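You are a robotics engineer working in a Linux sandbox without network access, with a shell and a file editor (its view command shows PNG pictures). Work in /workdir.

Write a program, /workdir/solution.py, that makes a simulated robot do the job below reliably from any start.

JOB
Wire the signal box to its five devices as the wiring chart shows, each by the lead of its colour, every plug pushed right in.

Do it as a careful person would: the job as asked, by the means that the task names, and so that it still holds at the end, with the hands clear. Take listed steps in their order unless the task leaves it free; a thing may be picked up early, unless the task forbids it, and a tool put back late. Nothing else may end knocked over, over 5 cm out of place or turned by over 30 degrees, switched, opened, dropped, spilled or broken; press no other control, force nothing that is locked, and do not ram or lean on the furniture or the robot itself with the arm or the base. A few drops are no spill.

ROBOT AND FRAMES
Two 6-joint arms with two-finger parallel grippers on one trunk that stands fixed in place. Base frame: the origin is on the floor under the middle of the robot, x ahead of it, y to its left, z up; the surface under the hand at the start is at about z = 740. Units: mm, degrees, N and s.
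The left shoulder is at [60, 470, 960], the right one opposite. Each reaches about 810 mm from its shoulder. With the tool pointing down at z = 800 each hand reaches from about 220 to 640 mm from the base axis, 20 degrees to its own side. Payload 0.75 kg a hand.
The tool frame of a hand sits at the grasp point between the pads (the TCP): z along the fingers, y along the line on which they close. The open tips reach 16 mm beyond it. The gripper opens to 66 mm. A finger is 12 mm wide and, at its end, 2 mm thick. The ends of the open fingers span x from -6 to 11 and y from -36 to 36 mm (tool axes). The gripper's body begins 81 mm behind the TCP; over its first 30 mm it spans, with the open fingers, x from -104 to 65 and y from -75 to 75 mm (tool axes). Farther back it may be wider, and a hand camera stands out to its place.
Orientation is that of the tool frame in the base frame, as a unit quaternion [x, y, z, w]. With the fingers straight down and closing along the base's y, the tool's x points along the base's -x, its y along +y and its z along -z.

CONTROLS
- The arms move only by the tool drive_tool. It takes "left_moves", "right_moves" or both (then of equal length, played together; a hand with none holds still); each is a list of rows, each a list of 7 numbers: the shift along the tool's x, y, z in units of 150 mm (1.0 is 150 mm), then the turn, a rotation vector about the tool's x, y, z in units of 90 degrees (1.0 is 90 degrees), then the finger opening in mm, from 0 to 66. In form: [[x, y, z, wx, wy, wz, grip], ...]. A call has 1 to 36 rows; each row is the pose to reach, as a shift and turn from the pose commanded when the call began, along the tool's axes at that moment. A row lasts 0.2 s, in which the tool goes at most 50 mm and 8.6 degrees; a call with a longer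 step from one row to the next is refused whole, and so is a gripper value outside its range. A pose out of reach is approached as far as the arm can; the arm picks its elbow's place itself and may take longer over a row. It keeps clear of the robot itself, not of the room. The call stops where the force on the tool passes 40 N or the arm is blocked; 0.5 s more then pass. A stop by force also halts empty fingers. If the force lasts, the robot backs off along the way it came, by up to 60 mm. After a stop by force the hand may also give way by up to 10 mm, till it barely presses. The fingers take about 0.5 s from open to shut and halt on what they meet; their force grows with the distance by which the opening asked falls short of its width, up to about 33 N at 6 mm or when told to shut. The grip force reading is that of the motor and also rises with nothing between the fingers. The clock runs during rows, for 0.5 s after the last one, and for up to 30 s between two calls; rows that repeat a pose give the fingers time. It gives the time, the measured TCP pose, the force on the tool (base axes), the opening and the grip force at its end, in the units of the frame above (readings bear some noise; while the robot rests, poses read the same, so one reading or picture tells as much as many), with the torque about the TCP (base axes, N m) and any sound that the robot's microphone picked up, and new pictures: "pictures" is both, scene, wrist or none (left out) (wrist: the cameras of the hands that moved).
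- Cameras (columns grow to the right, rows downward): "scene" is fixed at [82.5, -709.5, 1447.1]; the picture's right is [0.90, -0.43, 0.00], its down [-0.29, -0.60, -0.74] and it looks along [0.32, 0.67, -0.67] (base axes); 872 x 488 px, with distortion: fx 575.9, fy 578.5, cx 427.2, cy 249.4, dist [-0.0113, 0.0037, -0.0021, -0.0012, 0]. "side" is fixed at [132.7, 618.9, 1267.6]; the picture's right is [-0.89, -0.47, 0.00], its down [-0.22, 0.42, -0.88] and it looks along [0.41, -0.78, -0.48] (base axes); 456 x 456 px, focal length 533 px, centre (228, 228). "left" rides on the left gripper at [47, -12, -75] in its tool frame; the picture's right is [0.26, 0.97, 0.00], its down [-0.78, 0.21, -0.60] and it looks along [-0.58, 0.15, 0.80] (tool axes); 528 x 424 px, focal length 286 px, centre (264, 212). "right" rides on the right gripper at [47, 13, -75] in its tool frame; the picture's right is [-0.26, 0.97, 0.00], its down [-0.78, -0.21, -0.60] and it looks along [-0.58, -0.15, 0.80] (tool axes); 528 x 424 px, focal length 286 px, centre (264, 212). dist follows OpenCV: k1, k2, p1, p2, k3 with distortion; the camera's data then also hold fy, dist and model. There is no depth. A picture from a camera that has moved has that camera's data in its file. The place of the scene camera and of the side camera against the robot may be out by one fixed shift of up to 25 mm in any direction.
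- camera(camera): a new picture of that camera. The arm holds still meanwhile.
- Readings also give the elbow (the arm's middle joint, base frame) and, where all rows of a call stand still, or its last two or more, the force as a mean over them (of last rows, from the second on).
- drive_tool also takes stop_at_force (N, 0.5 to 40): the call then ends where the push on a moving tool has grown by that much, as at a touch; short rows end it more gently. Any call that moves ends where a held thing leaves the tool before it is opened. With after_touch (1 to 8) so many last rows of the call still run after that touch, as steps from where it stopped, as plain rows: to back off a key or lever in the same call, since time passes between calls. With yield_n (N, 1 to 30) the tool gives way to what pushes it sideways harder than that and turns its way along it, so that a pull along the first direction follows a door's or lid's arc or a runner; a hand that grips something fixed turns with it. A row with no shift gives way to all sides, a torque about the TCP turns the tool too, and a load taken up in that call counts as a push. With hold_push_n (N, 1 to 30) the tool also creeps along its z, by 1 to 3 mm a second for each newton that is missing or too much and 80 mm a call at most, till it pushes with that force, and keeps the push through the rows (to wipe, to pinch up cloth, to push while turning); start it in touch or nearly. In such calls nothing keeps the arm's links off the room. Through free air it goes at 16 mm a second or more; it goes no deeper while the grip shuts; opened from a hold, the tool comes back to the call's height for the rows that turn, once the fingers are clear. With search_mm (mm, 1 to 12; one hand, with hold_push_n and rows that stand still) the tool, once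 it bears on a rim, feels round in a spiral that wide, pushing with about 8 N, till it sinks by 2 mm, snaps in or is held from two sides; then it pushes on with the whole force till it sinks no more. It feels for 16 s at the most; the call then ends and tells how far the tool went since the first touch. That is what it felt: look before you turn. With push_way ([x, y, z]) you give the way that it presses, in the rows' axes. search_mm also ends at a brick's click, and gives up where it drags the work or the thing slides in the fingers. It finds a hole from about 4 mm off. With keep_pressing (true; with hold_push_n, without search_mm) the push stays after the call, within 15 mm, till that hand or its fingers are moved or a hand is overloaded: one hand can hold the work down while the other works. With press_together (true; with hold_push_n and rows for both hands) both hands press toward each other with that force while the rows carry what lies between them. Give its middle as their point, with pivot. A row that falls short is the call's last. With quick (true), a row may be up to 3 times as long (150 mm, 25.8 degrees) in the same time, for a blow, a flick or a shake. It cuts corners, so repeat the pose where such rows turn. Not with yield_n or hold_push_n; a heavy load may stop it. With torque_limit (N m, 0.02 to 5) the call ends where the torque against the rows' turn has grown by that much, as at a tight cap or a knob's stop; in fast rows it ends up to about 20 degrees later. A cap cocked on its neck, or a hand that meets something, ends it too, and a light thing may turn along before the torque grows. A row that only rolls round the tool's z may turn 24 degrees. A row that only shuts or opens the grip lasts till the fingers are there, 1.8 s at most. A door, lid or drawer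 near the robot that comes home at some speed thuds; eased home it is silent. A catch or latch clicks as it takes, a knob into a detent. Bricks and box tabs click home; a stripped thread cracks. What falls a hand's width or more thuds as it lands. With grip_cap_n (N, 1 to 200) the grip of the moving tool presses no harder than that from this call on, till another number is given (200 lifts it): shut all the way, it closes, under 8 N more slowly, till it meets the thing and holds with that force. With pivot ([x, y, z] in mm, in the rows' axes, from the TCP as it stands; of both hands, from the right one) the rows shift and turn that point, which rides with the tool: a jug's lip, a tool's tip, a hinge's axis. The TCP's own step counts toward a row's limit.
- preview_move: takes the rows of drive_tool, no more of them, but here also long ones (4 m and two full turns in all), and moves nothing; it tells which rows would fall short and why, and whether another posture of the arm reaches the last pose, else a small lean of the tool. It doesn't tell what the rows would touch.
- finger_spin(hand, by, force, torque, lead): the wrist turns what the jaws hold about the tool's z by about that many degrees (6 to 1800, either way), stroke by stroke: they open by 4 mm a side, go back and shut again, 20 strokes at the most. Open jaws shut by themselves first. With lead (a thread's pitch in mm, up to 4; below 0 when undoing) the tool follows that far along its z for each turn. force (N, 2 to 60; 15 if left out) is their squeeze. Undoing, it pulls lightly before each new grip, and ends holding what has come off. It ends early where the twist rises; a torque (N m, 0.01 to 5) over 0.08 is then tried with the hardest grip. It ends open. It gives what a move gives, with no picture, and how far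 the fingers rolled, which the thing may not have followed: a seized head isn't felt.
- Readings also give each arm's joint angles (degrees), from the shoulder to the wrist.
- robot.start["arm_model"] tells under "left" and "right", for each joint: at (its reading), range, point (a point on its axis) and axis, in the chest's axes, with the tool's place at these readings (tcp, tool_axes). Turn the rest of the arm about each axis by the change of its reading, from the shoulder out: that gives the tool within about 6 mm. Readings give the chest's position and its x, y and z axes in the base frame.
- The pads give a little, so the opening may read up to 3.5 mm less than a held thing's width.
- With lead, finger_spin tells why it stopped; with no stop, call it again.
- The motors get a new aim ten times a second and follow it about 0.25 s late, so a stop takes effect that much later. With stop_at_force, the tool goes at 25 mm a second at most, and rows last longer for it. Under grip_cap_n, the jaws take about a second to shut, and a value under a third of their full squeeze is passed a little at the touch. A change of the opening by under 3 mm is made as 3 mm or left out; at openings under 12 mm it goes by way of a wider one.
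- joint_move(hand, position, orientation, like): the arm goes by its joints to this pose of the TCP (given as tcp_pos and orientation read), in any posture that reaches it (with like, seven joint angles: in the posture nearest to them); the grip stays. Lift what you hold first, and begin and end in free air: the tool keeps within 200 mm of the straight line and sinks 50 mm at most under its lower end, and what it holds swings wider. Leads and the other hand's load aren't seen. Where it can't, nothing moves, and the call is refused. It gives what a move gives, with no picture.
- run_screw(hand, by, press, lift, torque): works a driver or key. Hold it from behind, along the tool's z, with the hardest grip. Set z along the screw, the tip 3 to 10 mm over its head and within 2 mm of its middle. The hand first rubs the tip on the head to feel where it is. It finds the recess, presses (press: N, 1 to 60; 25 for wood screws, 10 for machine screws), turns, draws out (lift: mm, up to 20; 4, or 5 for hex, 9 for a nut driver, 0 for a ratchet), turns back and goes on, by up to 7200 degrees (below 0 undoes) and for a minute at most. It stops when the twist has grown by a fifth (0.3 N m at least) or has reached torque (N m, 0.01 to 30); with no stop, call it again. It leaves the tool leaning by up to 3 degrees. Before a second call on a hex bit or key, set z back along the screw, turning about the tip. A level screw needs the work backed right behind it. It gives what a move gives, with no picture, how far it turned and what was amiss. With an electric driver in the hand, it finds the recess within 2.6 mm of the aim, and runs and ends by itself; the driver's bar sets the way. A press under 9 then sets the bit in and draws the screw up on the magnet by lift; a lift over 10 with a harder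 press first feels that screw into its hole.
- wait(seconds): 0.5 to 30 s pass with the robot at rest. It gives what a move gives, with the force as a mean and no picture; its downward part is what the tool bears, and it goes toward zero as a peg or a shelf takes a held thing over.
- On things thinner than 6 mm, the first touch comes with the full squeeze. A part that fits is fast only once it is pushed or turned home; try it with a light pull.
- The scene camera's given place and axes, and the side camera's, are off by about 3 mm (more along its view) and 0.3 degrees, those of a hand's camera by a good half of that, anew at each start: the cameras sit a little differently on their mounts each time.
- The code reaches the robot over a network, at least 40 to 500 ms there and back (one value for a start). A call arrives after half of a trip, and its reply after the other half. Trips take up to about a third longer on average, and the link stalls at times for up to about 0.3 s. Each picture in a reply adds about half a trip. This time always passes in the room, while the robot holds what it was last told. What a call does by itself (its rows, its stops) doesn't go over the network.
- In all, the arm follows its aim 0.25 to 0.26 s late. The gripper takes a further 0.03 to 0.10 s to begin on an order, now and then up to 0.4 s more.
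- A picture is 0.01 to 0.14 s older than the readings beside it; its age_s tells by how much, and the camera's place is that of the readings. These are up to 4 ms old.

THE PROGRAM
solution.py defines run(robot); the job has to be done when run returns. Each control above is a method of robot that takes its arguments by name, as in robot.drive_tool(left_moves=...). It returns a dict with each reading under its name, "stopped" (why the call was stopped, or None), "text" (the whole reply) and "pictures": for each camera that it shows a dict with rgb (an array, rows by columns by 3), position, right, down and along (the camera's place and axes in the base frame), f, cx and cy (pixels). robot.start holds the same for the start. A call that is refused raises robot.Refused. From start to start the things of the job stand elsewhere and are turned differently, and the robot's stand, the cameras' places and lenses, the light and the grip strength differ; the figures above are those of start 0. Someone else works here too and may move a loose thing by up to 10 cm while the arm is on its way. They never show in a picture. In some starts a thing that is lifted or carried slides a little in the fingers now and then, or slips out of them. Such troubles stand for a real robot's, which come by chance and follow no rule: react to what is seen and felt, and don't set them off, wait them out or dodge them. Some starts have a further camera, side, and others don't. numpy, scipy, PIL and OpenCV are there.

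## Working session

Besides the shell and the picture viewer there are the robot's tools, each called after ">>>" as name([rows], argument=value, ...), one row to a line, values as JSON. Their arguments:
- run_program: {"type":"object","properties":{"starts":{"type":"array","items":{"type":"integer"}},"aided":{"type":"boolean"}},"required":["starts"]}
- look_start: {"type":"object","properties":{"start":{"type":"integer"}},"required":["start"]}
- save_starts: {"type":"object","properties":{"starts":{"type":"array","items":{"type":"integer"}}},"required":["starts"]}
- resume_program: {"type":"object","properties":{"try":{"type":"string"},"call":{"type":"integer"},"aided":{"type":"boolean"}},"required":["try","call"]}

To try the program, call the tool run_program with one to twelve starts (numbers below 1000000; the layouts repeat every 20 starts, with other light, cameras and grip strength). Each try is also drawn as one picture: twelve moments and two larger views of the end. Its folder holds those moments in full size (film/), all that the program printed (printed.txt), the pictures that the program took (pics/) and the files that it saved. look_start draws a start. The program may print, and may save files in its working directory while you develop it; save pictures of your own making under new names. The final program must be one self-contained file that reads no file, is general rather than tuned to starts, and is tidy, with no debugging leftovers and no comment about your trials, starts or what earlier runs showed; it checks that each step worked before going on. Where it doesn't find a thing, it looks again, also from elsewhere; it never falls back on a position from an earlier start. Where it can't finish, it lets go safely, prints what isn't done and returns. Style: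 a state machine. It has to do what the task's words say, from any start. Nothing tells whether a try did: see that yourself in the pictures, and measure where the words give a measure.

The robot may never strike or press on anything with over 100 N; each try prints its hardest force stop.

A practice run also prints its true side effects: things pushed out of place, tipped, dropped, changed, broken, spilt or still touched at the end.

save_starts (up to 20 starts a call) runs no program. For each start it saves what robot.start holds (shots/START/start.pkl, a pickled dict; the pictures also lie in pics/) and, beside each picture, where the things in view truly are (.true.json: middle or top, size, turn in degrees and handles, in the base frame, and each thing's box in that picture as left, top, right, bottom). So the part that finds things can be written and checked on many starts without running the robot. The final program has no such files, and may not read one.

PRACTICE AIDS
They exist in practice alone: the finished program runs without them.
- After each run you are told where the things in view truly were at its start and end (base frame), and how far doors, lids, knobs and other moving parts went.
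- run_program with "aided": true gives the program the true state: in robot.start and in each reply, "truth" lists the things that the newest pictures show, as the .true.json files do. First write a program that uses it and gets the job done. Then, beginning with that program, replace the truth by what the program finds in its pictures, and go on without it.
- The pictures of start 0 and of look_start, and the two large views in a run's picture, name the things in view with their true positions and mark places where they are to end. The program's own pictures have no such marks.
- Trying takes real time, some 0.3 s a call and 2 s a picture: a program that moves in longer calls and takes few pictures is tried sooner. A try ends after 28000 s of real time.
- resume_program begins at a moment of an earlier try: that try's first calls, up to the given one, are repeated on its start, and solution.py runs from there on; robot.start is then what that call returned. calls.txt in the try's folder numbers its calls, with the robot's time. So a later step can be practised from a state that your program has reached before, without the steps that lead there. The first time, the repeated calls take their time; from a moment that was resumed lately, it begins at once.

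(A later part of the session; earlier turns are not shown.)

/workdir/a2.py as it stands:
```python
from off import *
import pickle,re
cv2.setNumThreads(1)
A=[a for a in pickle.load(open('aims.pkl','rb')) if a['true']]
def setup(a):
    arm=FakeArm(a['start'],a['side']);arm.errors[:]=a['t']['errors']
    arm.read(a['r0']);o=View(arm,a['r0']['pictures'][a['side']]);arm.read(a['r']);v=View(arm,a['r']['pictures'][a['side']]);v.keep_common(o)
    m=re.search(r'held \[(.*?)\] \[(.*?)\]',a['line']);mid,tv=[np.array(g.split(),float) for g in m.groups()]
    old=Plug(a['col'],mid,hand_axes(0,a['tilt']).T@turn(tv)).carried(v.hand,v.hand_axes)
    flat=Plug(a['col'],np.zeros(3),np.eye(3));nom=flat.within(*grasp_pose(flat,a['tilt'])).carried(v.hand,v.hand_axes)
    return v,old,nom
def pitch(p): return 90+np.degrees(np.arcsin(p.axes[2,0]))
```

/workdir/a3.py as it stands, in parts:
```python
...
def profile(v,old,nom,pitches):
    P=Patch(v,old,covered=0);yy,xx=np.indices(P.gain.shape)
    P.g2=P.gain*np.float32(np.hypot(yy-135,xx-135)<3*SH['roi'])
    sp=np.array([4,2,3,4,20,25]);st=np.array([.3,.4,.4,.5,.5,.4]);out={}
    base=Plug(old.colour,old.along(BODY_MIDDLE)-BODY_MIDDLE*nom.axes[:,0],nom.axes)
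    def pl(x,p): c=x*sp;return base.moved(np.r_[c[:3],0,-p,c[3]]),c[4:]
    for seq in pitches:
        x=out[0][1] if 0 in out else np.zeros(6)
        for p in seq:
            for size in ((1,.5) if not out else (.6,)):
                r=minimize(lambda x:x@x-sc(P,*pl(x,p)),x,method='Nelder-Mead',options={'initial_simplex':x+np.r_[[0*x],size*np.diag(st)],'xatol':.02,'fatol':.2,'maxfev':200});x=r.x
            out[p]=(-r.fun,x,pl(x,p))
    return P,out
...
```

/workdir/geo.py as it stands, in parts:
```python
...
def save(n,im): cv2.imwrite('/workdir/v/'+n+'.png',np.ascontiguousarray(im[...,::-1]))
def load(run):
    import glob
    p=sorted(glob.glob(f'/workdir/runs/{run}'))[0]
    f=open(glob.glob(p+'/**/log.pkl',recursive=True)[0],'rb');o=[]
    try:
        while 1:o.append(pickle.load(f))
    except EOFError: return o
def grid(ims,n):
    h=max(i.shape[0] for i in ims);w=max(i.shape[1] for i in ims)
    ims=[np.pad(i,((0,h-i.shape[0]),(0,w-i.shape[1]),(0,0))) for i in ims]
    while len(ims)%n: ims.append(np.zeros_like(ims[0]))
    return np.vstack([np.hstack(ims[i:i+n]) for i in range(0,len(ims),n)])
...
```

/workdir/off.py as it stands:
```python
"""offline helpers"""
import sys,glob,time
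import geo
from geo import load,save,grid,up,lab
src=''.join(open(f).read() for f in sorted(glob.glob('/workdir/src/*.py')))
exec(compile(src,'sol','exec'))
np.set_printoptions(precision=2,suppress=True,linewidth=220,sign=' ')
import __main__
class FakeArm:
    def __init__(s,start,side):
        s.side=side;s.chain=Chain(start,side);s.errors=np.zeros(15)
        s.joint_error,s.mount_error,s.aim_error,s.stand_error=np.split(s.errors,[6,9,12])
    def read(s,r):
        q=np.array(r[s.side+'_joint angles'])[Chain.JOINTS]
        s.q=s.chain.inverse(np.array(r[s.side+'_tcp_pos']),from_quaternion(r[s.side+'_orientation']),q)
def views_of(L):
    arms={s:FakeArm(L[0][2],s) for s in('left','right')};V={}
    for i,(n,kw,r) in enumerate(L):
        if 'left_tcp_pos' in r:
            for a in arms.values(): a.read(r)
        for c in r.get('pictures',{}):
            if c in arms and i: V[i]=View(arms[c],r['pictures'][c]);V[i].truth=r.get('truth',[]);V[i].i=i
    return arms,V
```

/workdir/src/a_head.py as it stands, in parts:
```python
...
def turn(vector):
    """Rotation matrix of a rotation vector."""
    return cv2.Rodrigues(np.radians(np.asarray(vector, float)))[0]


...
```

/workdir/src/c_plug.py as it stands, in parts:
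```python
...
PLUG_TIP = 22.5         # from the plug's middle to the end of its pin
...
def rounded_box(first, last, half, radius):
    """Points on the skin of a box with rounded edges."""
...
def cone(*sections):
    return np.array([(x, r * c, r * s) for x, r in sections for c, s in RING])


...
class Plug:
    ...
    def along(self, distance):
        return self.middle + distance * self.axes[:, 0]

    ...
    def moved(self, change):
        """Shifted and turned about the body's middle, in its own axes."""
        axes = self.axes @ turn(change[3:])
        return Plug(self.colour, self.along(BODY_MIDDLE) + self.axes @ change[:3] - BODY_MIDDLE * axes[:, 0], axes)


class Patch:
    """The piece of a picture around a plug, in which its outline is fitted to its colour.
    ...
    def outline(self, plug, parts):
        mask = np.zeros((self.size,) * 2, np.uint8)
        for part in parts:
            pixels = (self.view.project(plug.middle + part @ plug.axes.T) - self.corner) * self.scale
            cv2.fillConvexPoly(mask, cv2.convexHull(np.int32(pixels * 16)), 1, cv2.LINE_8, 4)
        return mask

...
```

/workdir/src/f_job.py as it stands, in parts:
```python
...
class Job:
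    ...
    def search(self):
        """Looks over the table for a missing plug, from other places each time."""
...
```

```bash
cd /workdir && cat > a4.py <<'E'
from a2 import *
R=pickle.load(open('a3.pkl','rb'))
B=[a for k,a in enumerate(A) if abs(a['true']['tilt']-90)>2 or k%5==0]
S=[]
for a,r in list(zip(B,R)):
    if abs(r[2])<5 and len(S)%2 and np.random.RandomState(a['i']).rand()<.7: continue
    v,old,nom=setup(a);P=Patch(v,old,covered=0);yy,xx=np.indices(P.gain.shape);P.g2=P.gain*np.float32(np.hypot(yy-135,xx-135)<3*26)
    plug,bend=r[6];S.append([P,plug.moved(np.r_[0,0,0,0,-(r[2]-r[3]),0]),np.r_[0,0,0,0,bend],a,r[2]])
print(len(S))
def parts(h): return (rounded_box(-22.5,h[0],h[1],h[2]),cone((-22,h[3]),(h[5],h[4]))),cone((0,h[6]),(-30,h[6])),h[5]
def mask(P,plug,x,M): return P.outline(plug.moved(np.r_[x[:3],0,0,x[3]]),M[0]+(M[1]@turn(np.r_[0,x[4:]]).T+X*M[2],))
def sc(P,plug,x,M):
    m=mask(P,plug,x,M);return cv2.mean(P.g2,m)[0]*cv2.countNonZero(m)/9
h=np.array([2.5,8,4.5,5,3.3,-32.5,2.25]);st=np.array([1,.7,1,2,8,8.])
for it in range(5):
    M=parts(h)
    for s in S:
        s[2]=minimize(lambda x:(x[3]/4)**2+(x[4]/20)**2+(x[5]/25)**2-sc(s[0],s[1],x,M),s[2],method='Nelder-Mead',options={'initial_simplex':s[2]+np.r_[[0*st],np.diag(st)],'xatol':.05,'fatol':.1,'maxfev':250}).x
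    def tot(g):
        M=parts(np.r_[g[0],8,g[1:]]);return -np.mean([sc(s[0],s[1],s[2],M) for s in S])
    g=np.r_[h[0],h[2:]];r=minimize(tot,g,method='Nelder-Mead',options={'initial_simplex':g+np.r_[[0*g],np.diag([.5,.5,.5,.3,1,.2])],'xatol':.03,'fatol':.02,'maxfev':200});h=np.r_[r.x[0],8,r.x[1:]]
    print(h,-r.fun,np.mean([np.maximum(s[0].g2,0).sum()/9 for s in S]))
ims=[];M=parts(h)
for s in sorted(S,key=lambda s:s[4])[::max(1,len(S)//15)][:18]:
    P=s[0];Mx=np.c_[np.eye(2)/P.scale,P.corner]
    im=cv2.warpAffine(P.view.rgb,Mx,(270,270),flags=cv2.INTER_CUBIC|cv2.WARP_INVERSE_MAP)
    g=np.repeat(np.uint8((P.gain+1)*120)[...,None],3,2);m=mask(P,s[1],s[2],M)
    c=cv2.findContours(cv2.resize(m,None,fx=2,fy=2,interpolation=0),cv2.RETR_LIST,cv2.CHAIN_APPROX_NONE)[0]
    g=up(g,2);cv2.drawContours(g,c,-1,(255,0,0),1);ims.append(lab(g[::-1,::-1][140:460,130:410],'%.0f'%s[4]))
save('z',grid(ims,6))
E
OMP_NUM_THREADS=1 OPENBLAS_NUM_THREADS=1 python a4.py
```

```text
35
[  2.63   8.     4.37   5.04   3.01 -33.05   1.91] 418.1440850878519 434.22888
[  2.63   8.     4.37   5.04   3.01 -33.05   1.91] 420.4561773584003 434.22888
[  2.63   8.     4.37   5.04   3.01 -33.05   1.91] 420.66827510879153 434.22888
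[  2.63   8.     4.37   5.04   3.01 -33.05   1.91] 420.70016030584065 434.22888
[  2.63   8.     4.37   5.04   3.01 -33.05   1.91] 420.7183630430509 434.22888
```

View /workdir/v/z.png

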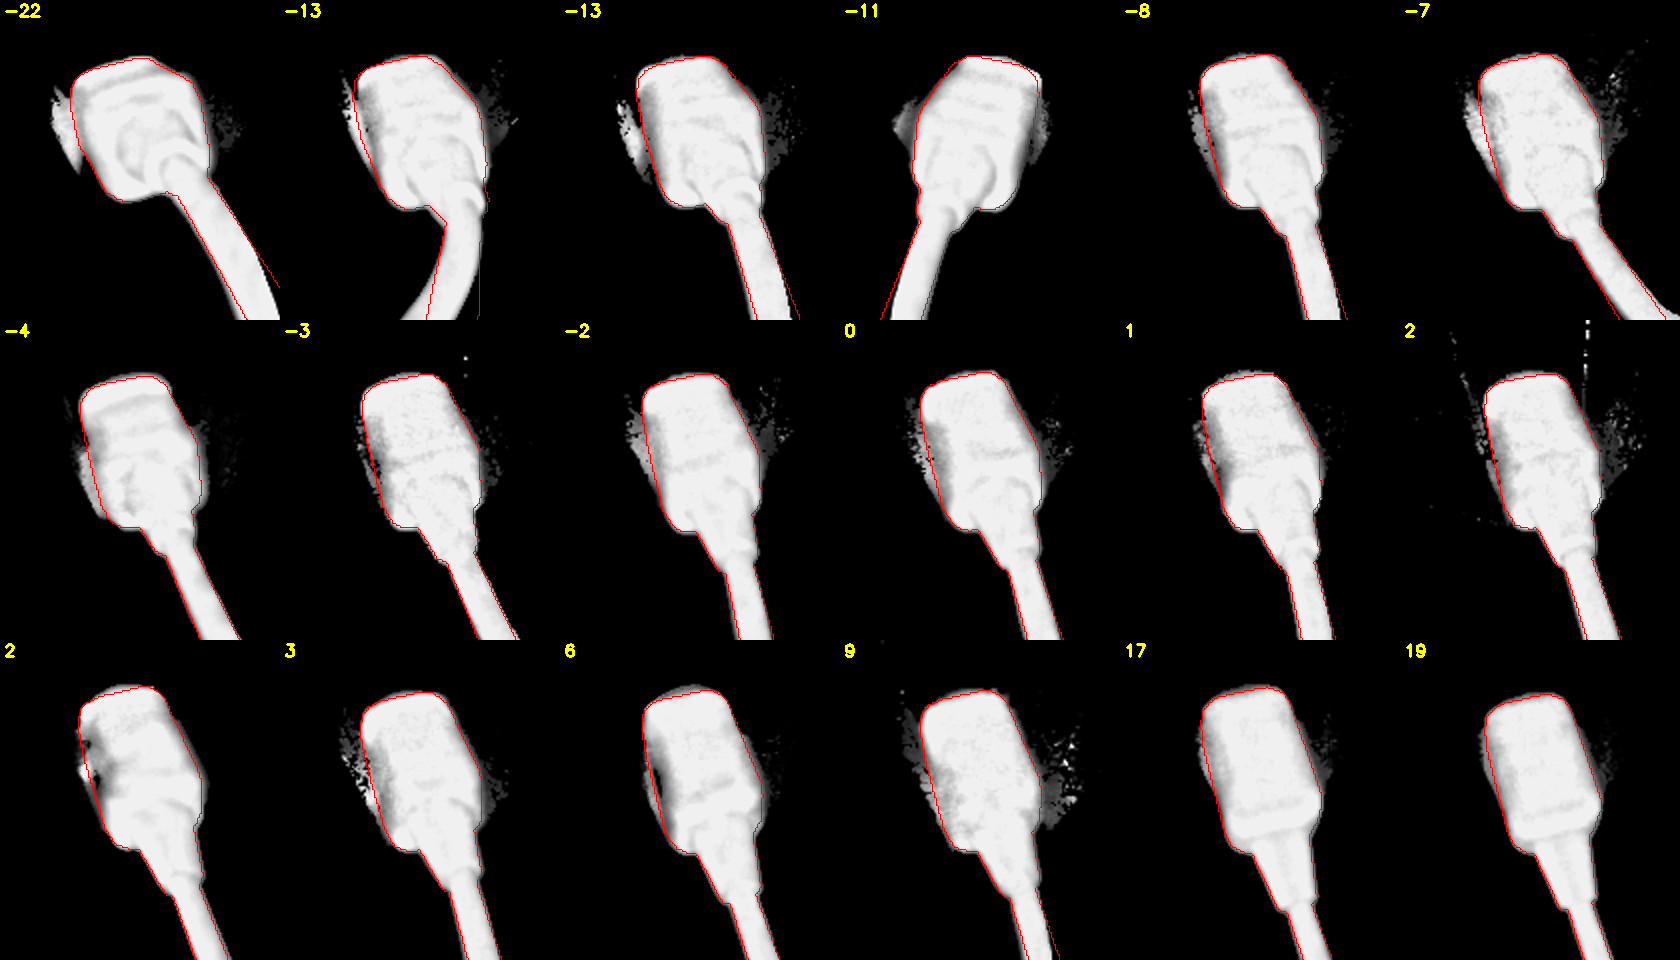

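```bash
cd /workdir && cat > a5.py <<'E'
from a2 import *
from a3 import profile
import a3
SH=dict(r=4.4,b0=5,b1=3.0,bl=-33,roi=26,half=8.,last=2.6,c=1.9)
for x in sys.argv[1:]:
    k,v=x.split('=');SH[k]=float(v)
a3.SH=SH;a3.PARTS=(rounded_box(-22.5,SH['last'],SH['half'],SH['r']),cone((-22,SH['b0']),(SH['bl'],SH['b1'])));a3.CAB=cone((0,SH['c']),(-30,SH['c']))
def f(a):
    v,old,nom=setup(a)
    P,out=profile(v,old,nom,([0,3,6,9,12,15,18,21],[-3,-6,-9,-12,-15,-18,-21,-24]))
    ps=sorted(out);s=np.array([out[p][0] for p in ps])
    tips=np.array([out[p][2][0].along(PLUG_TIP)-old.along(PLUG_TIP) for p in ps])
    e=None
    if 'snap True' in a['next'][1] and ' push' in a['next'][1]:
        e=-(np.array(re.search(r'tip \[(.*?)\]',a['next'][1]).group(1).split(),float)-[11.3,0,0])
    return dict(run=a['run'][4:],i=a['i'],true=a['true']['tilt']-pitch(nom),ps=np.array(ps),s=s-s.max(),tips=tips,e=e,yaw=[out[p][1][3]*4 for p in ps])
if __name__=='__main__':
    from multiprocessing import Pool
    with Pool(2) as p: R=p.map(f,A)
    pickle.dump(R,open('a5.pkl','wb'))
E
cat > a6.py <<'E'
import pickle,numpy as np
np.set_printoptions(precision=1,suppress=True,linewidth=200)
R=pickle.load(open('a5.pkl','rb'));t=np.array([r['true'] for r in R])
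def est(r,T,w,sd=1.5):
    ps=r['ps'];pr=w+np.exp(-(ps/sd)**2/2);p=np.exp(r['s']/T)*pr;p/=p.sum();return p@ps,p@r['tips']
for T in (.3,.6,1):
  for w in (100,.3,.1,.03):
    E=[est(r,T,w) for r in R];e=np.array([x[0] for x in E])-t;nom=np.abs(t)<3
    te=np.array([x[1]-r['e'] for x,r in zip(E,R) if r['e'] is not None])
    print(T,w,'nominal %.1f %.1f'%(e[nom].mean(),e[nom].std()),'neg %.1f %.1f'%(e[t<-3].mean(),e[t<-3].std()),'pos %.1f %.1f'%(e[t>3].mean(),e[t>3].std()),'tip',te.mean(0),np.round(te.std(0),2).tolist())
te=np.array([-r['e'] for r in R if r['e'] is not None]);print('old',te.mean(0),np.round(te.std(0),2).tolist())
for r in sorted(R,key=lambda r:r['true']):
    if abs(r['true'])>3: print(r['run'],r['i'],'%.1f %.1f'%(r['true'],est(r,.6,100)[0]),est(r,.6,100)[1],r['e'])
E
time OMP_NUM_THREADS=1 OPENBLAS_NUM_THREADS=1 python a5.py; python a6.py
```

```text
0.3 100 nominal 0.1 1.3 neg 2.7 2.3 pos -1.1 1.6 tip [ 0.5  0.3 -0.2] [1.02, 0.69, 0.93]
0.3 0.3 nominal -0.0 1.1 neg 2.8 2.2 pos -1.5 1.6 tip [ 0.5  0.3 -0.2] [1.01, 0.69, 0.89]
0.3 0.1 nominal -0.1 1.1 neg 2.9 2.2 pos -1.8 1.6 tip [ 0.5  0.3 -0.3] [1.0, 0.69, 0.86]
0.3 0.03 nominal -0.1 1.0 neg 3.0 2.1 pos -2.2 1.7 tip [ 0.5  0.3 -0.3] [0.99, 0.69, 0.81]
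0.6 100 nominal 0.3 1.3 neg 2.7 2.2 pos -1.3 1.6 tip [ 0.6  0.3 -0.1] [1.02, 0.69, 0.93]
0.6 0.3 nominal 0.0 1.0 neg 3.0 2.0 pos -2.0 1.5 tip [ 0.5  0.3 -0.2] [0.99, 0.69, 0.85]
0.6 0.1 nominal -0.1 0.9 neg 3.3 1.9 pos -2.5 1.5 tip [ 0.5  0.3 -0.3] [0.98, 0.69, 0.81]
0.6 0.03 nominal -0.2 0.9 neg 3.5 1.8 pos -3.2 1.8 tip [ 0.5  0.3 -0.3] [0.97, 0.69, 0.77]
1 100 nominal 0.6 1.3 neg 2.9 2.1 pos -1.4 1.9 tip [ 0.6  0.3 -0. ] [1.02, 0.68, 0.94]
1 0.3 nominal 0.1 0.9 neg 3.3 1.8 pos -2.4 1.6 tip [ 0.5  0.3 -0.2] [0.98, 0.69, 0.84]
1 0.1 nominal -0.1 0.8 neg 3.7 1.7 pos -3.2 1.7 tip [ 0.5  0.3 -0.3] [0.97, 0.69, 0.79]
1 0.03 nominal -0.2 0.8 neg 4.3 1.7 pos -4.4 2.2 tip [ 0.5  0.3 -0.4] [0.96, 0.7, 0.77]
old [0.1 0.3 0. ] [0.97, 0.66, 0.8]
start6 593 -21.8 -12.7 [-0.8 -2.5 -6.8] None
start18 424 -18.4 -18.0 [-4.8  3.  -7.4] None
start5 282 -13.5 -8.2 [-1.2  1.4 -3.2] None
start11 335 -13.2 -7.2 [-1.3 -2.2 -3.3] None
start5 411 -12.9 -10.3 [-2.7 -0.6 -5.9] None
start8 264 -11.7 -8.5 [ 0.1  0.3 -4.8] None
start8 381 -11.5 -8.8 [-1.9 -0.  -3.3] None
start2 278 -8.6 -6.1 [-0.2  0.5 -3.2] None
start5 469 -8.0 -5.8 [-0.  -0.2 -3.1] None
start5 530 -8.0 -6.0 [-1.8 -0.1 -1.7] None
start11 381 -7.1 -5.8 [-1.2 -0.7 -2.2] None
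start16 346 -6.1 -3.1 [-0.7 -0.8 -0.8] None
start19 422 -4.2 -4.3 [-0.8 -0.5 -2. ] None
start13 242 -3.8 -2.2 [ 0.1 -0.3 -1.2] None
start6 365 -3.8 -0.5 [ 0.3 -0.7 -2.1] None
start4 209 -3.7 -3.1 [-0.6 -0.2 -1.5] [-1.3 -0.  -0.6]
start1 336 -3.3 -0.3 [-0.1 -0.5 -0.3] None
start13 287 -3.2 -2.8 [-0.3 -0.5 -2. ] None
start8 73 3.3 1.4 [-0.  -0.1  0.5] [-0.9 -0.2  0.8]
start4 40 3.4 2.0 [-0.6 -0.3  0.9] [0.5 0.  0.6]
start8 198 4.0 4.9 [1.  0.  1.7] None
start7 116 5.1 4.0 [-0.1  0.2  1.5] [-0.  -1.3  0.7]
start4 170 6.3 7.1 [0.5 0.3 2.5] [ 0.3  0.5 -0.6]
start15 270 6.7 6.8 [2.  0.1 0.4] [ 0.1 -0.1 -7. ]
start3 97 8.8 5.4 [ 0.2  0.2 -0.3] [ 0.7 -0.1  0.4]
start15 225 16.6 14.4 [2.  0.6 4.4] None
start18 205 16.9 16.9 [0.3 0.6 4. ] None
start18 118 18.7 16.4 [0.5 0.7 5. ] None
start18 73 19.1 14.9 [1.7 0.3 4.4] None
real	0m50.293s
user	1m30.978s
sys	0m3.204s
```

```bash
cd /workdir && ls && wc -l src/*.py && cat mk.sh && cat src/a_head.py src/b_row.py
```

```text
__pycache__
a1.py
a2.py
a3.pkl
a3.py
a4.py
a5.pkl
a5.py
a6.py
aims.pkl
aims.py
ba0.py
ba1.py
c1.py
c2.py
c3.py
c5.py
c6.py
cols.pkl
dev.py
devlib.py
e1.py
e2.py
e3.py
e4.py
e5.py
e6.py
e7.py
ev.py
film.py
fitk.py
font.py
geo.py
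h1.py
h2.py
h3.py
h4.py
j1.py
j2.py
j3.py
j4.py
j5.py
j6.py
j7.py
jump.py
l1.py
loc.py
locs.pkl
log.py
mk.sh
off.py
old
p1.py
pics
runs
shots
show.py
solution.py
src
start0
t1.py
t2.py
t3.py
t4.py
t5.py
t6.py
t7.py
top.py
tr.py
v
x1.py
x2.py
  150 src/a_head.py
  251 src/b_row.py
  270 src/c_plug.py
   46 src/d_chart.py
  108 src/e_arm.py
  481 src/f_job.py
 1306 total
#!/bin/sh
cd /workdir; if [ "$1" = final ]; then cat src/*.py > solution.py; else cat src/*.py log.py dev.py $1 > solution.py; fi; python -m py_compile solution.py && wc -l solution.py
"""Wires the signal box to its five devices as the wiring chart shows.

The hand cameras find the box, the devices, the chart and the plugs. The lettering and sockets of
the bolted row also serve to calibrate both arms, whose readings are degrees off. Units: mm, degrees, N.
"""
from collections import Counter
from functools import lru_cache

import cv2
import numpy as np
from scipy.optimize import linear_sum_assignment, minimize

X, Y, Z = np.eye(3)
TABLE = 740.0
HUES = {'red': 358, 'orange': 29, 'yellow': 48, 'green': 148, 'blue': 222}
DEVICES = ('DOOR', 'CHUCK', 'AIR', 'LAMP', 'STOP')
PORTS = ('1', '2', '3', '4', '5')
WIDE, NARROW, SHUT = 66.0, 26.0, 0.0     # finger openings


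# ------------------------------------------------------------------ geometry

def turn(vector):
    """Rotation matrix of a rotation vector."""
    return cv2.Rodrigues(np.radians(np.asarray(vector, float)))[0]


def turn_vector(matrix):
    return np.degrees(cv2.Rodrigues(matrix)[0].ravel())


def from_quaternion(quaternion):
    v, w = np.array(quaternion[:3], float), quaternion[3]
    size = max(np.linalg.norm(v), 1e-9)
    return turn(v / size * 2 * np.degrees(np.arctan2(size, w)))


def nearest_rotation(matrix):
    u, _, vt = np.linalg.svd(matrix)
    return u @ vt


def wrap(angle):
    return (angle + 180) % 360 - 180


def hand_axes(heading, tilt):
    """Tool axes with the fingers down, their tips swung forward along the heading by the tilt."""
    return turn(Z * heading) @ turn(Y * (180 - tilt))


class Chain:
    """Kinematics of one arm."""
    JOINTS = [0, 1, 3, 4, 5, 6]

    def __init__(self, start, side):
        model, chest = start['arm_model'][side], np.array(start['chest position'])
        axes = np.array(model['axis'])[self.JOINTS]
        self.axes = axes / np.linalg.norm(axes, axis=1, keepdims=True)
        self.points = np.array(model['point'])[self.JOINTS] + chest
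        self.at = np.array(model['at'])[self.JOINTS]
        self.range = np.array(model['range'])[self.JOINTS]
        self.tcp = np.array(model['tcp']) + chest
        self.tool = nearest_rotation(np.array(model['tool_axes']).T)

    def forward(self, q):
        """The tool's place and axes, and each joint's point and axis."""
        R, t, points, axes = np.eye(3), np.zeros(3), np.empty((6, 3)), np.empty((6, 3))
        for i in range(6):
            points[i], axes[i] = R @ self.points[i] + t, R @ self.axes[i]
            R = R @ turn(self.axes[i] * (q[i] - self.at[i]))
            t = points[i] - R @ self.points[i]
        return R @ self.tcp + t, R @ self.tool, points, axes

    def inverse(self, p, R, q):
        """The joint angles near q that give this pose, or None."""
        q = np.array(q, float)
        for _ in range(60):
            at, axes_now, points, axes = self.forward(q)
            error = np.r_[p - at, 3 * turn_vector(R @ axes_now.T)]
            if np.abs(error).max() < .01:
                return q
            J = np.r_[np.radians(np.cross(axes, at - points)).T, 3 * axes.T]
            step = np.linalg.solve(J.T @ J + 1e-3 * np.eye(6), J.T @ error)
            q += step * min(1, 12 / np.abs(step).max())
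        return None


# ------------------------------------------------------------------ pictures

class View:
    """One picture of a hand camera, placed by the arm's calibration."""

    def __init__(self, arm, picture):
        self.arm, self.q, self.rgb = arm, arm.q.copy(), picture['rgb']
        self.gray = cv2.cvtColor(self.rgb, cv2.COLOR_RGB2GRAY).astype(np.float32)
        self.value = self.rgb.max(2).astype(np.float32)
        self.f, self.centre = picture['f'], np.array([picture['cx'], picture['cy']]) - .5
        p, R = arm.chain.forward(self.q)[:2]
        self.mount_axes = R.T @ nearest_rotation(np.array([picture[k] for k in ('right', 'down', 'along')]).T)
        self.mount = R.T @ (np.array(picture['position']) - p)
        self.sightings = []
        self.place()
        self.split_colours()

    def place(self):
        arm = self.arm
        p, self.hand_axes, points, self.joint_axes = arm.chain.forward(self.q + arm.joint_error)
        self.hand, self.joint_points = p + arm.stand_error, points + arm.stand_error
        self.t = self.hand + self.hand_axes @ (self.mount + arm.mount_error)
        self.R = self.hand_axes @ self.mount_axes @ turn(arm.aim_error)

    def project(self, points):
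        d = (np.asarray(points) - self.t) @ self.R
        return self.f * d[..., :2] / np.maximum(d[..., 2:], 1) + self.centre

    def sees(self, point, margin=8):
        u, v = self.project(point)
        h, w = self.gray.shape
        return (point - self.t) @ self.R[:, 2] > 20 and margin < u < w - margin and margin < v < h - margin

    def flatten(self, image, middle, right, down, width, height):
        """The image as it lies on a plane; right and down are the steps of one pixel there."""
        corner = middle - right * (width - 1) / 2 - down * (height - 1) / 2
        K = np.array([[self.f, 0, self.centre[0]], [0, self.f, self.centre[1]], [0, 0, 1]])
        H = K @ self.R.T @ np.c_[right, down, corner - self.t]
        flat = cv2.warpPerspective(image, H, (width, height), flags=cv2.INTER_LINEAR | cv2.WARP_INVERSE_MAP)
        flat[H[2, 0] * np.arange(width) + H[2, 1] * np.arange(height)[:, None] + H[2, 2] < 10] = 0
        return flat

    def split_colours(self):
        """Sets how far each pixel is of each lead's colour, and how far it is dark like the fingers."""
        rgb = self.rgb.astype(np.float32)
        low = rgb[:rgb.shape[0] // 3].reshape(-1, 3)[::7]
        plain = low[(low.min(1) > .5 * low.max(1)) & (low.max(1) > .6 * np.percentile(low.max(1), 85))]
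        table = np.median(plain if len(plain) > 50 else low, axis=0)
        hue, saturation, value = cv2.split(cv2.cvtColor(rgb / np.maximum(table, 1), cv2.COLOR_RGB2HSV))
        hue -= 7 * np.clip((rgb[..., 0] - 240) / 12, 0, 1)     # where red is overexposed, orange looks yellow
        strong = np.clip((saturation - .22) / .26, 0, 1) * np.clip((saturation * value - .05) / .06, 0, 1)
        apart = np.array([np.abs(wrap(hue - h)) for h in HUES.values()])
        nearest = np.where(apart.min(0) < 35, apart.argmin(0), -1)
        self.tint = {name: strong * (nearest == i) for i, name in enumerate(HUES)}
        self.coloured, self.chroma = sum(self.tint.values()), saturation * value
        self.dark = np.clip((.42 - value) / .12, 0, 1) * (1 - self.coloured)

    def keep_common(self, other):
        """Keeps only colour that another view has at the same pixels: that of a thing in the fingers."""
        self.tint = {name: np.minimum(tint, other.tint[name]) for name, tint in self.tint.items()}


# ------------------------------------------------------------------ lettering

def arc(x, y, rx, ry, first, last):
    a = np.radians(np.linspace(first, last, 16))
    return list(zip(x + rx * np.cos(a), y + ry * np.sin(a)))


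CAP = 14.1
STEM = [(2.85, -1), (2.85, 15)]
FONT = {  # a bold sans: each letter as its width and its strokes
    ' ': (5.7, []),
    'A': (14.8, [[(1.6, -1), (7.1, 14), (7.7, 14), (13.1, -1)], [(4, 4.7), (10.8, 4.7)]]),
    'C': (14.8, [arc(7.9, 7.05, 5.55, 6.05, 42, 318)]),
    'D': (14.8, [STEM, [(3, 1.1)] + arc(6.6, 7.05, 5.8, 5.95, -90, 90) + [(3, 13)]]),
    'E': (13.7, [STEM, [(3, 13), (11.3, 13)], [(3, 7.1), (10.7, 7.1)], [(3, 1.1), (11.7, 1.1)]]),
    'G': (15.9, [arc(8.1, 7.05, 5.75, 6.05, 45, 305) + [(13.2, 3), (13.2, 6.3), (9.4, 6.3)]]),
    'H': (14.8, [STEM, [(11.9, -1), (11.9, 15)], [(3, 7.25), (11.9, 7.25)]]),
    'I': (5.7, [STEM]),
    'K': (14.8, [STEM, [(3.5, 5.6), (13.3, 15)], [(6.6, 8), (13.6, -1)]]),
    'L': (12.5, [STEM, [(3, 1.1), (10.8, 1.1)]]),
    'M': (17.1, [[(2.7, -1), (2.7, 14), (3.7, 14), (8.5, .3), (13.4, 14), (14.4, 14), (14.4, -1)]]),
    'N': (14.8, [[(2.7, -1), (2.7, 14), (3.3, 14), (11.5, 0), (12.1, 0), (12.1, 15)]]),
    'O': (15.9, [arc(7.95, 7.05, 5.65, 6.05, 0, 180), arc(7.95, 7.05, 5.65, 6.05, 180, 360)]),
    'P': (13.7, [STEM, [(3, 6.1)] + arc(7.7, 9.55, 3.8, 3.45, -90, 90) + [(3, 13)]]),
    'R': (14.8, [STEM, [(3, 6.5)] + arc(8.3, 9.75, 3.7, 3.25, -90, 90) + [(3, 13)], [(8.7, 6.2), (13.3, -1)]]),
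    'S': (13.7, [arc(6.7, 10.4, 4.2, 2.75, 15, 255) + arc(6.8, 4, 4.6, 3.05, 75, -165)]),
    'T': (12.5, [[(6.25, -1), (6.25, 13)], [(1.4, 13), (11.1, 13)]]),
    'U': (14.8, [[(2.7, 15)] + arc(7.35, 5.4, 4.65, 4.45, 180, 360) + [(12, 15)]]),
    '1': (11.4, [[(2.3, 10.9), (5.9, 13.4), (6.2, 13.4), (6.2, 1)], [(2.4, .9), (9.7, .9)]]),
    '2': (11.4, [arc(5.7, 10.1, 3.3, 3.05, 165, -35) + [(3, 3.4), (1.9, 1.1), (9.5, 1.1)]]),
    '3': (11.4, [arc(5.6, 10.3, 3.25, 2.85, 160, -100), arc(5.6, 4.15, 3.6, 3.2, 100, -165)]),
    '4': (11.4, [[(8.05, -1), (8.05, 14), (7.4, 14), (1.3, 4.3), (1.3, 3.9), (10.1, 3.9)]]),
    '5': (11.4, [[(8.9, 13), (3, 13), (2.5, 7.3)] + arc(5.7, 4.7, 3.65, 3.75, 125, -155)]),
}


def text_width(text):
    return sum(FONT[c][0] for c in text)


def lettering(text, height, width, step, span=None):
    """Ink picture of a text, or of a span of it, in pixels of the given step."""
    k, pad = 12, 4
    ink = np.zeros((int((CAP + 2 * pad) * k), int((text_width(text) + 2 * pad) * k)), np.uint8)
    for i, c in enumerate(text):
        for stroke in FONT[c][1]:
            for x in pad + text_width(text[:i]) + np.array([-.2, .2]):
                line = np.array([(x + a, pad + CAP - b) for a, b in stroke]) * k - .5
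                cv2.polylines(ink, [np.int32(line * 16)], False, 255, int(2.35 * k), cv2.LINE_8, 4)
    ink[:int((pad - .1) * k)] = ink[int((pad + CAP + .1) * k):] = 0
    first, last = span or (0, text_width(text))
    sx, sy = step * k * text_width(text) / width, step * k * CAP / height
    w, h = int((last - first) * k / sx + 2.4 / step), int((height + 3) / step)
    M = np.array([[sx, 0, (pad + (first + last) / 2) * k - .5 - (w - 1) / 2 * sx],
                  [0, sy, (pad + CAP / 2) * k - .5 - (h - 1) / 2 * sy]])
    ink = cv2.GaussianBlur(ink.astype(np.float32) / 255, (0, 0), .4 * sx)
    return cv2.warpAffine(ink, M, (w, h), flags=cv2.INTER_LINEAR | cv2.WARP_INVERSE_MAP)


def likeness(image, ink):
    """Normalised correlation at each shift; a faint grain keeps blank areas from matching."""
    grain = np.float32(np.add.outer(np.arange(image.shape[0]), np.arange(image.shape[1])) % 2)
    return cv2.matchTemplate(image + 2 * grain, ink, cv2.TM_CCOEFF_NORMED)


# ------------------------------------------------------------------ the box and the devices

UNITS = ('BOX',) + DEVICES
SOCKET_HEIGHT = 42.0
PORT_PITCH = 40.0
DEVICE_LABELS = {  # letter height, width, and whether the letters on the face are light
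    'DOOR': (10.2, 45.0, True), 'CHUCK': (9.3, 44.7, True), 'AIR': (11.0, 27.1, False),
    'LAMP': (11.0, 44.0, True), 'STOP': (11.0, 40.8, False)}


class Mark:
    """A socket or a piece of lettering; its offset counts from the middle of its unit's front foot."""

    def __init__(self, unit, offset, ink, step, on_top=False, socket=None, weight=1):
        self.unit, self.offset, self.ink, self.step = unit, np.array(offset, float), np.float32(ink), step
        self.down, self.normal = (-X, Z) if on_top else (-Z, -X)
        self.socket, self.weight = socket, weight

    def scores(self, view, place, across, upward):
        """How well it matches at each shift from the place."""
        h, w = self.ink.shape
        flat = view.flatten(view.value if self.socket else view.gray, place, -Y * self.step, self.down * self.step,
                            w + 2 * int(across / self.step), h + 2 * int(upward / self.step))
        blur = max(.6, .8 * np.linalg.norm(place - view.t) / view.f / self.step)
        ink = cv2.GaussianBlur(self.ink, (0, 0), blur, borderType=cv2.BORDER_REPLICATE)
        return likeness(flat, ink)

    def best(self, scores, view, place):
        """The best match's score and pixel."""
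        i, j = np.unravel_index(scores.argmax(), scores.shape)
        rows, columns = scores.shape
        if not (0 < i < rows - 1 and 0 < j < columns - 1):
            return 0, None
        di, dj = (.5 * (a - c) / min(a - 2 * b + c, -1e-9) for a, b, c in (scores[i - 1:i + 2, j], scores[i, j - 1:j + 2]))
        shift = -Y * (j + dj - columns // 2) + self.down * (i + di - rows // 2)
        return scores[i, j], view.project(place + self.step * shift)


def make_marks(step, by_letter):
    marks = []

    def text(unit, words, offset, height, width, light=False, on_top=False):
        whole = text_width(words)
        spans = [(text_width(words[:i]), text_width(words[:i + 1])) for i, c in enumerate(words) if c != ' ']
        for span in spans if by_letter else [(0, whole)]:
            ink = lettering(words, height, width, step, span) * (1 if light else -1)
            middle = offset - Y * (sum(span) - whole) / 2 * width / whole
            marks.append(Mark(unit, middle, ink, step, on_top, weight=min(len(words), 3)))

    def socket(unit, name, y):
        n = int(8.5 / step)
        radius = np.hypot(*np.mgrid[-n:n + 1, -n:n + 1]) * step
        hole, rim = (np.clip((r - radius) / step + .5, 0, 1) for r in (5.05, 5.9))
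        ink = rim - hole if unit == 'LAMP' else -hole
        marks.append(Mark(unit, (0, y, SOCKET_HEIGHT), ink, step, socket=name))

    for name, (height, width, light) in DEVICE_LABELS.items():
        socket(name, name, 0)
        text(name, name, np.array([0, .2, 15.3]), height, width, light)
        if by_letter:
            text(name, name, np.array([12.7, .2, 70.3]), height, width, on_top=True)
    for i, port in enumerate(PORTS):
        y = PORT_PITCH * (2 - i)
        socket('BOX', port, y)
        text('BOX', port, np.array([0, y + .15, 64.4]), 13.4, 11)
        if by_letter:
            text('BOX', port, np.array([16.3, y + .15, 80.3]), 15.6, 13, on_top=True)
    text('BOX', 'CELL SIGNALS', np.array([0, .1, 14.15]), 9, 90.3)
    return marks


class Row:
    """Where the box and the devices stand, fitted together with the errors of both arms."""
    ARM_SPREAD = np.r_[2, 1.5, 1.5, 5, 2, 5, [2] * 3, [.2] * 3, [4] * 3]

    def __init__(self, arms):
        self.arms, self.views = arms, []
        self.words, self.letters = make_marks(1., False), make_marks(.35, True)
        self.sockets = {m.socket: m for m in self.letters if m.socket}
        self.face, self.y = None, {}

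    def place(self, mark):
        return np.array([self.face, self.y[mark.unit], TABLE]) + mark.offset

    def socket(self, name):
        return self.place(self.sockets[name])

    def socket_seen(self, name, view):
        """The socket's place as this view alone shows it."""
        for mark, pixel in view.sightings:
            if mark.socket == name:
                ray = view.R @ np.r_[pixel - view.centre, view.f]
                return view.t + ray * (self.face - view.t[0]) / ray[0]
        return self.socket(name)

    def search(self, view, calibrated=False):
        """Looks for the units anywhere ahead."""
        R, t, best = view.R, view.t, None
        for roll in [0] if calibrated else (-8, -4, 0, 4, 8):
            view.R, view.t = turn(X * roll) @ R, view.hand + turn(X * roll) @ (t - view.hand)
            for face in [self.face] if calibrated else view.hand[0] + np.arange(80, 281, 25):
                foot = np.array([face, view.t[1], TABLE])
                scores = [m.scores(view, foot + m.offset, 220, 35) for m in self.words]
                votes = {unit: cv2.blur(sum(m.weight * cv2.dilate(np.clip(s - .5, 0, 1), np.ones((5, 5)))
                                            for m, s in zip(self.words, scores) if m.unit == unit), (5, 5))
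                         for unit in UNITS}
                total = cv2.dilate(np.array([v.max(1) for v in votes.values()]), np.ones((1, 7))).sum(0)
                if best is None or total.max() > best[0]:
                    best = total.max(), total.argmax(), foot, scores, votes, view.R, view.t
        _, level, foot, scores, votes, view.R, view.t = best
        rows, columns = np.indices(scores[0].shape)
        for unit, vote in votes.items():
            i, j = np.unravel_index(np.where(np.abs(rows - level) < 7, vote, 0).argmax(), vote.shape)
            if vote[i, j] < (2 if unit == 'BOX' else .9):
                continue
            near = np.hypot(rows - i, columns - j) < 7
            for mark, score in zip(self.words, scores):
                if mark.unit == unit:
                    match, pixel = mark.best(np.where(near, score, score - 1), view, foot + mark.offset)
                    if match > .65:
                        view.sightings.append((mark, pixel))
            self.y.setdefault(unit, foot[1] - (j - vote.shape[1] // 2))
            self.face = self.face or foot[0]
        view.place()
        if view not in self.views:
            self.views.append(view)

    def measure(self, view, reach=4.):
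        """Finds the single letters and sockets near where they are expected."""
        view.sightings = []
        for mark in self.letters:
            if mark.unit not in self.y:
                continue
            place = self.place(mark)
            distance = np.linalg.norm(view.t - place)
            if view.sees(place) and distance < 400 and (view.t - place) @ mark.normal > .35 * distance:
                match, pixel = mark.best(mark.scores(view, place, reach, reach), view, place)
                if match > .72:
                    view.sightings.append((mark, pixel))
        if view not in self.views:
            self.views.append(view)

    def misses(self, view):
        """How many pixels each sighting lies off."""
        return np.array([np.linalg.norm(view.project(self.place(m)) - pixel) for m, pixel in view.sightings])

    def adjust(self, noises):
        """Robust Gauss-Newton steps over all sightings, one for each pixel noise given."""
        size = len(self.ARM_SPREAD)
        for noise in noises:
            prior = np.r_[np.tile(self.ARM_SPREAD ** -2., 2), np.full(1 + len(UNITS), 1e-4)]
            A, b = np.diag(prior), -prior * np.r_[self.arms[0].errors, self.arms[1].errors, np.zeros(1 + len(UNITS))]
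            for view in (v for v in self.views if v.sightings):
                P = np.array([self.place(m) for m, _ in view.sightings])
                d, n, first = (P - view.t) @ view.R, len(P), size * self.arms.index(view.arm)
                moves = np.zeros((n, len(b), 3))
                moves[:, first:first + size] = np.concatenate([
                    -np.radians(np.cross(view.joint_axes, P[:, None] - view.joint_points)) @ view.R,
                    np.tile(-view.hand_axes.T @ view.R, (n, 1, 1)),
                    np.radians(np.cross(d[:, None], np.eye(3))),
                    np.tile(-view.R, (n, 1, 1))], axis=1)
                moves[:, 2 * size] = X @ view.R
                moves[range(n), [2 * size + 1 + UNITS.index(m.unit) for m, _ in view.sightings]] = Y @ view.R
                depth = d[:, None, 2:]
                J = view.f * (moves[..., :2] - moves[..., 2:] * d[:, None, :2] / depth) / depth
                error = np.array([pixel for _, pixel in view.sightings]) - view.project(P)
                weight = 1 / (noise ** 2 + (error ** 2).sum(1) / 4)
                A += np.einsum('n,nik,njk->ij', weight, J, J, optimize=True)
                b += np.einsum('n,nik,nk->i', weight, J, error)
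            step = np.linalg.solve(A, b)
            for i, arm in enumerate(self.arms):
                arm.errors += step[i * size:(i + 1) * size]
            self.face += step[2 * size]
            for unit in self.y:
                self.y[unit] += step[2 * size + 1 + UNITS.index(unit)]
            for view in self.views:
                view.place()

    def calibrate(self):
        self.adjust((30, 15, 8, 4, 2, 1.5, 1.5))
        for reach in (4., 2.5):
            for view in self.views:
                self.measure(view, reach)
            self.adjust((2, 1, .5, .5))
```

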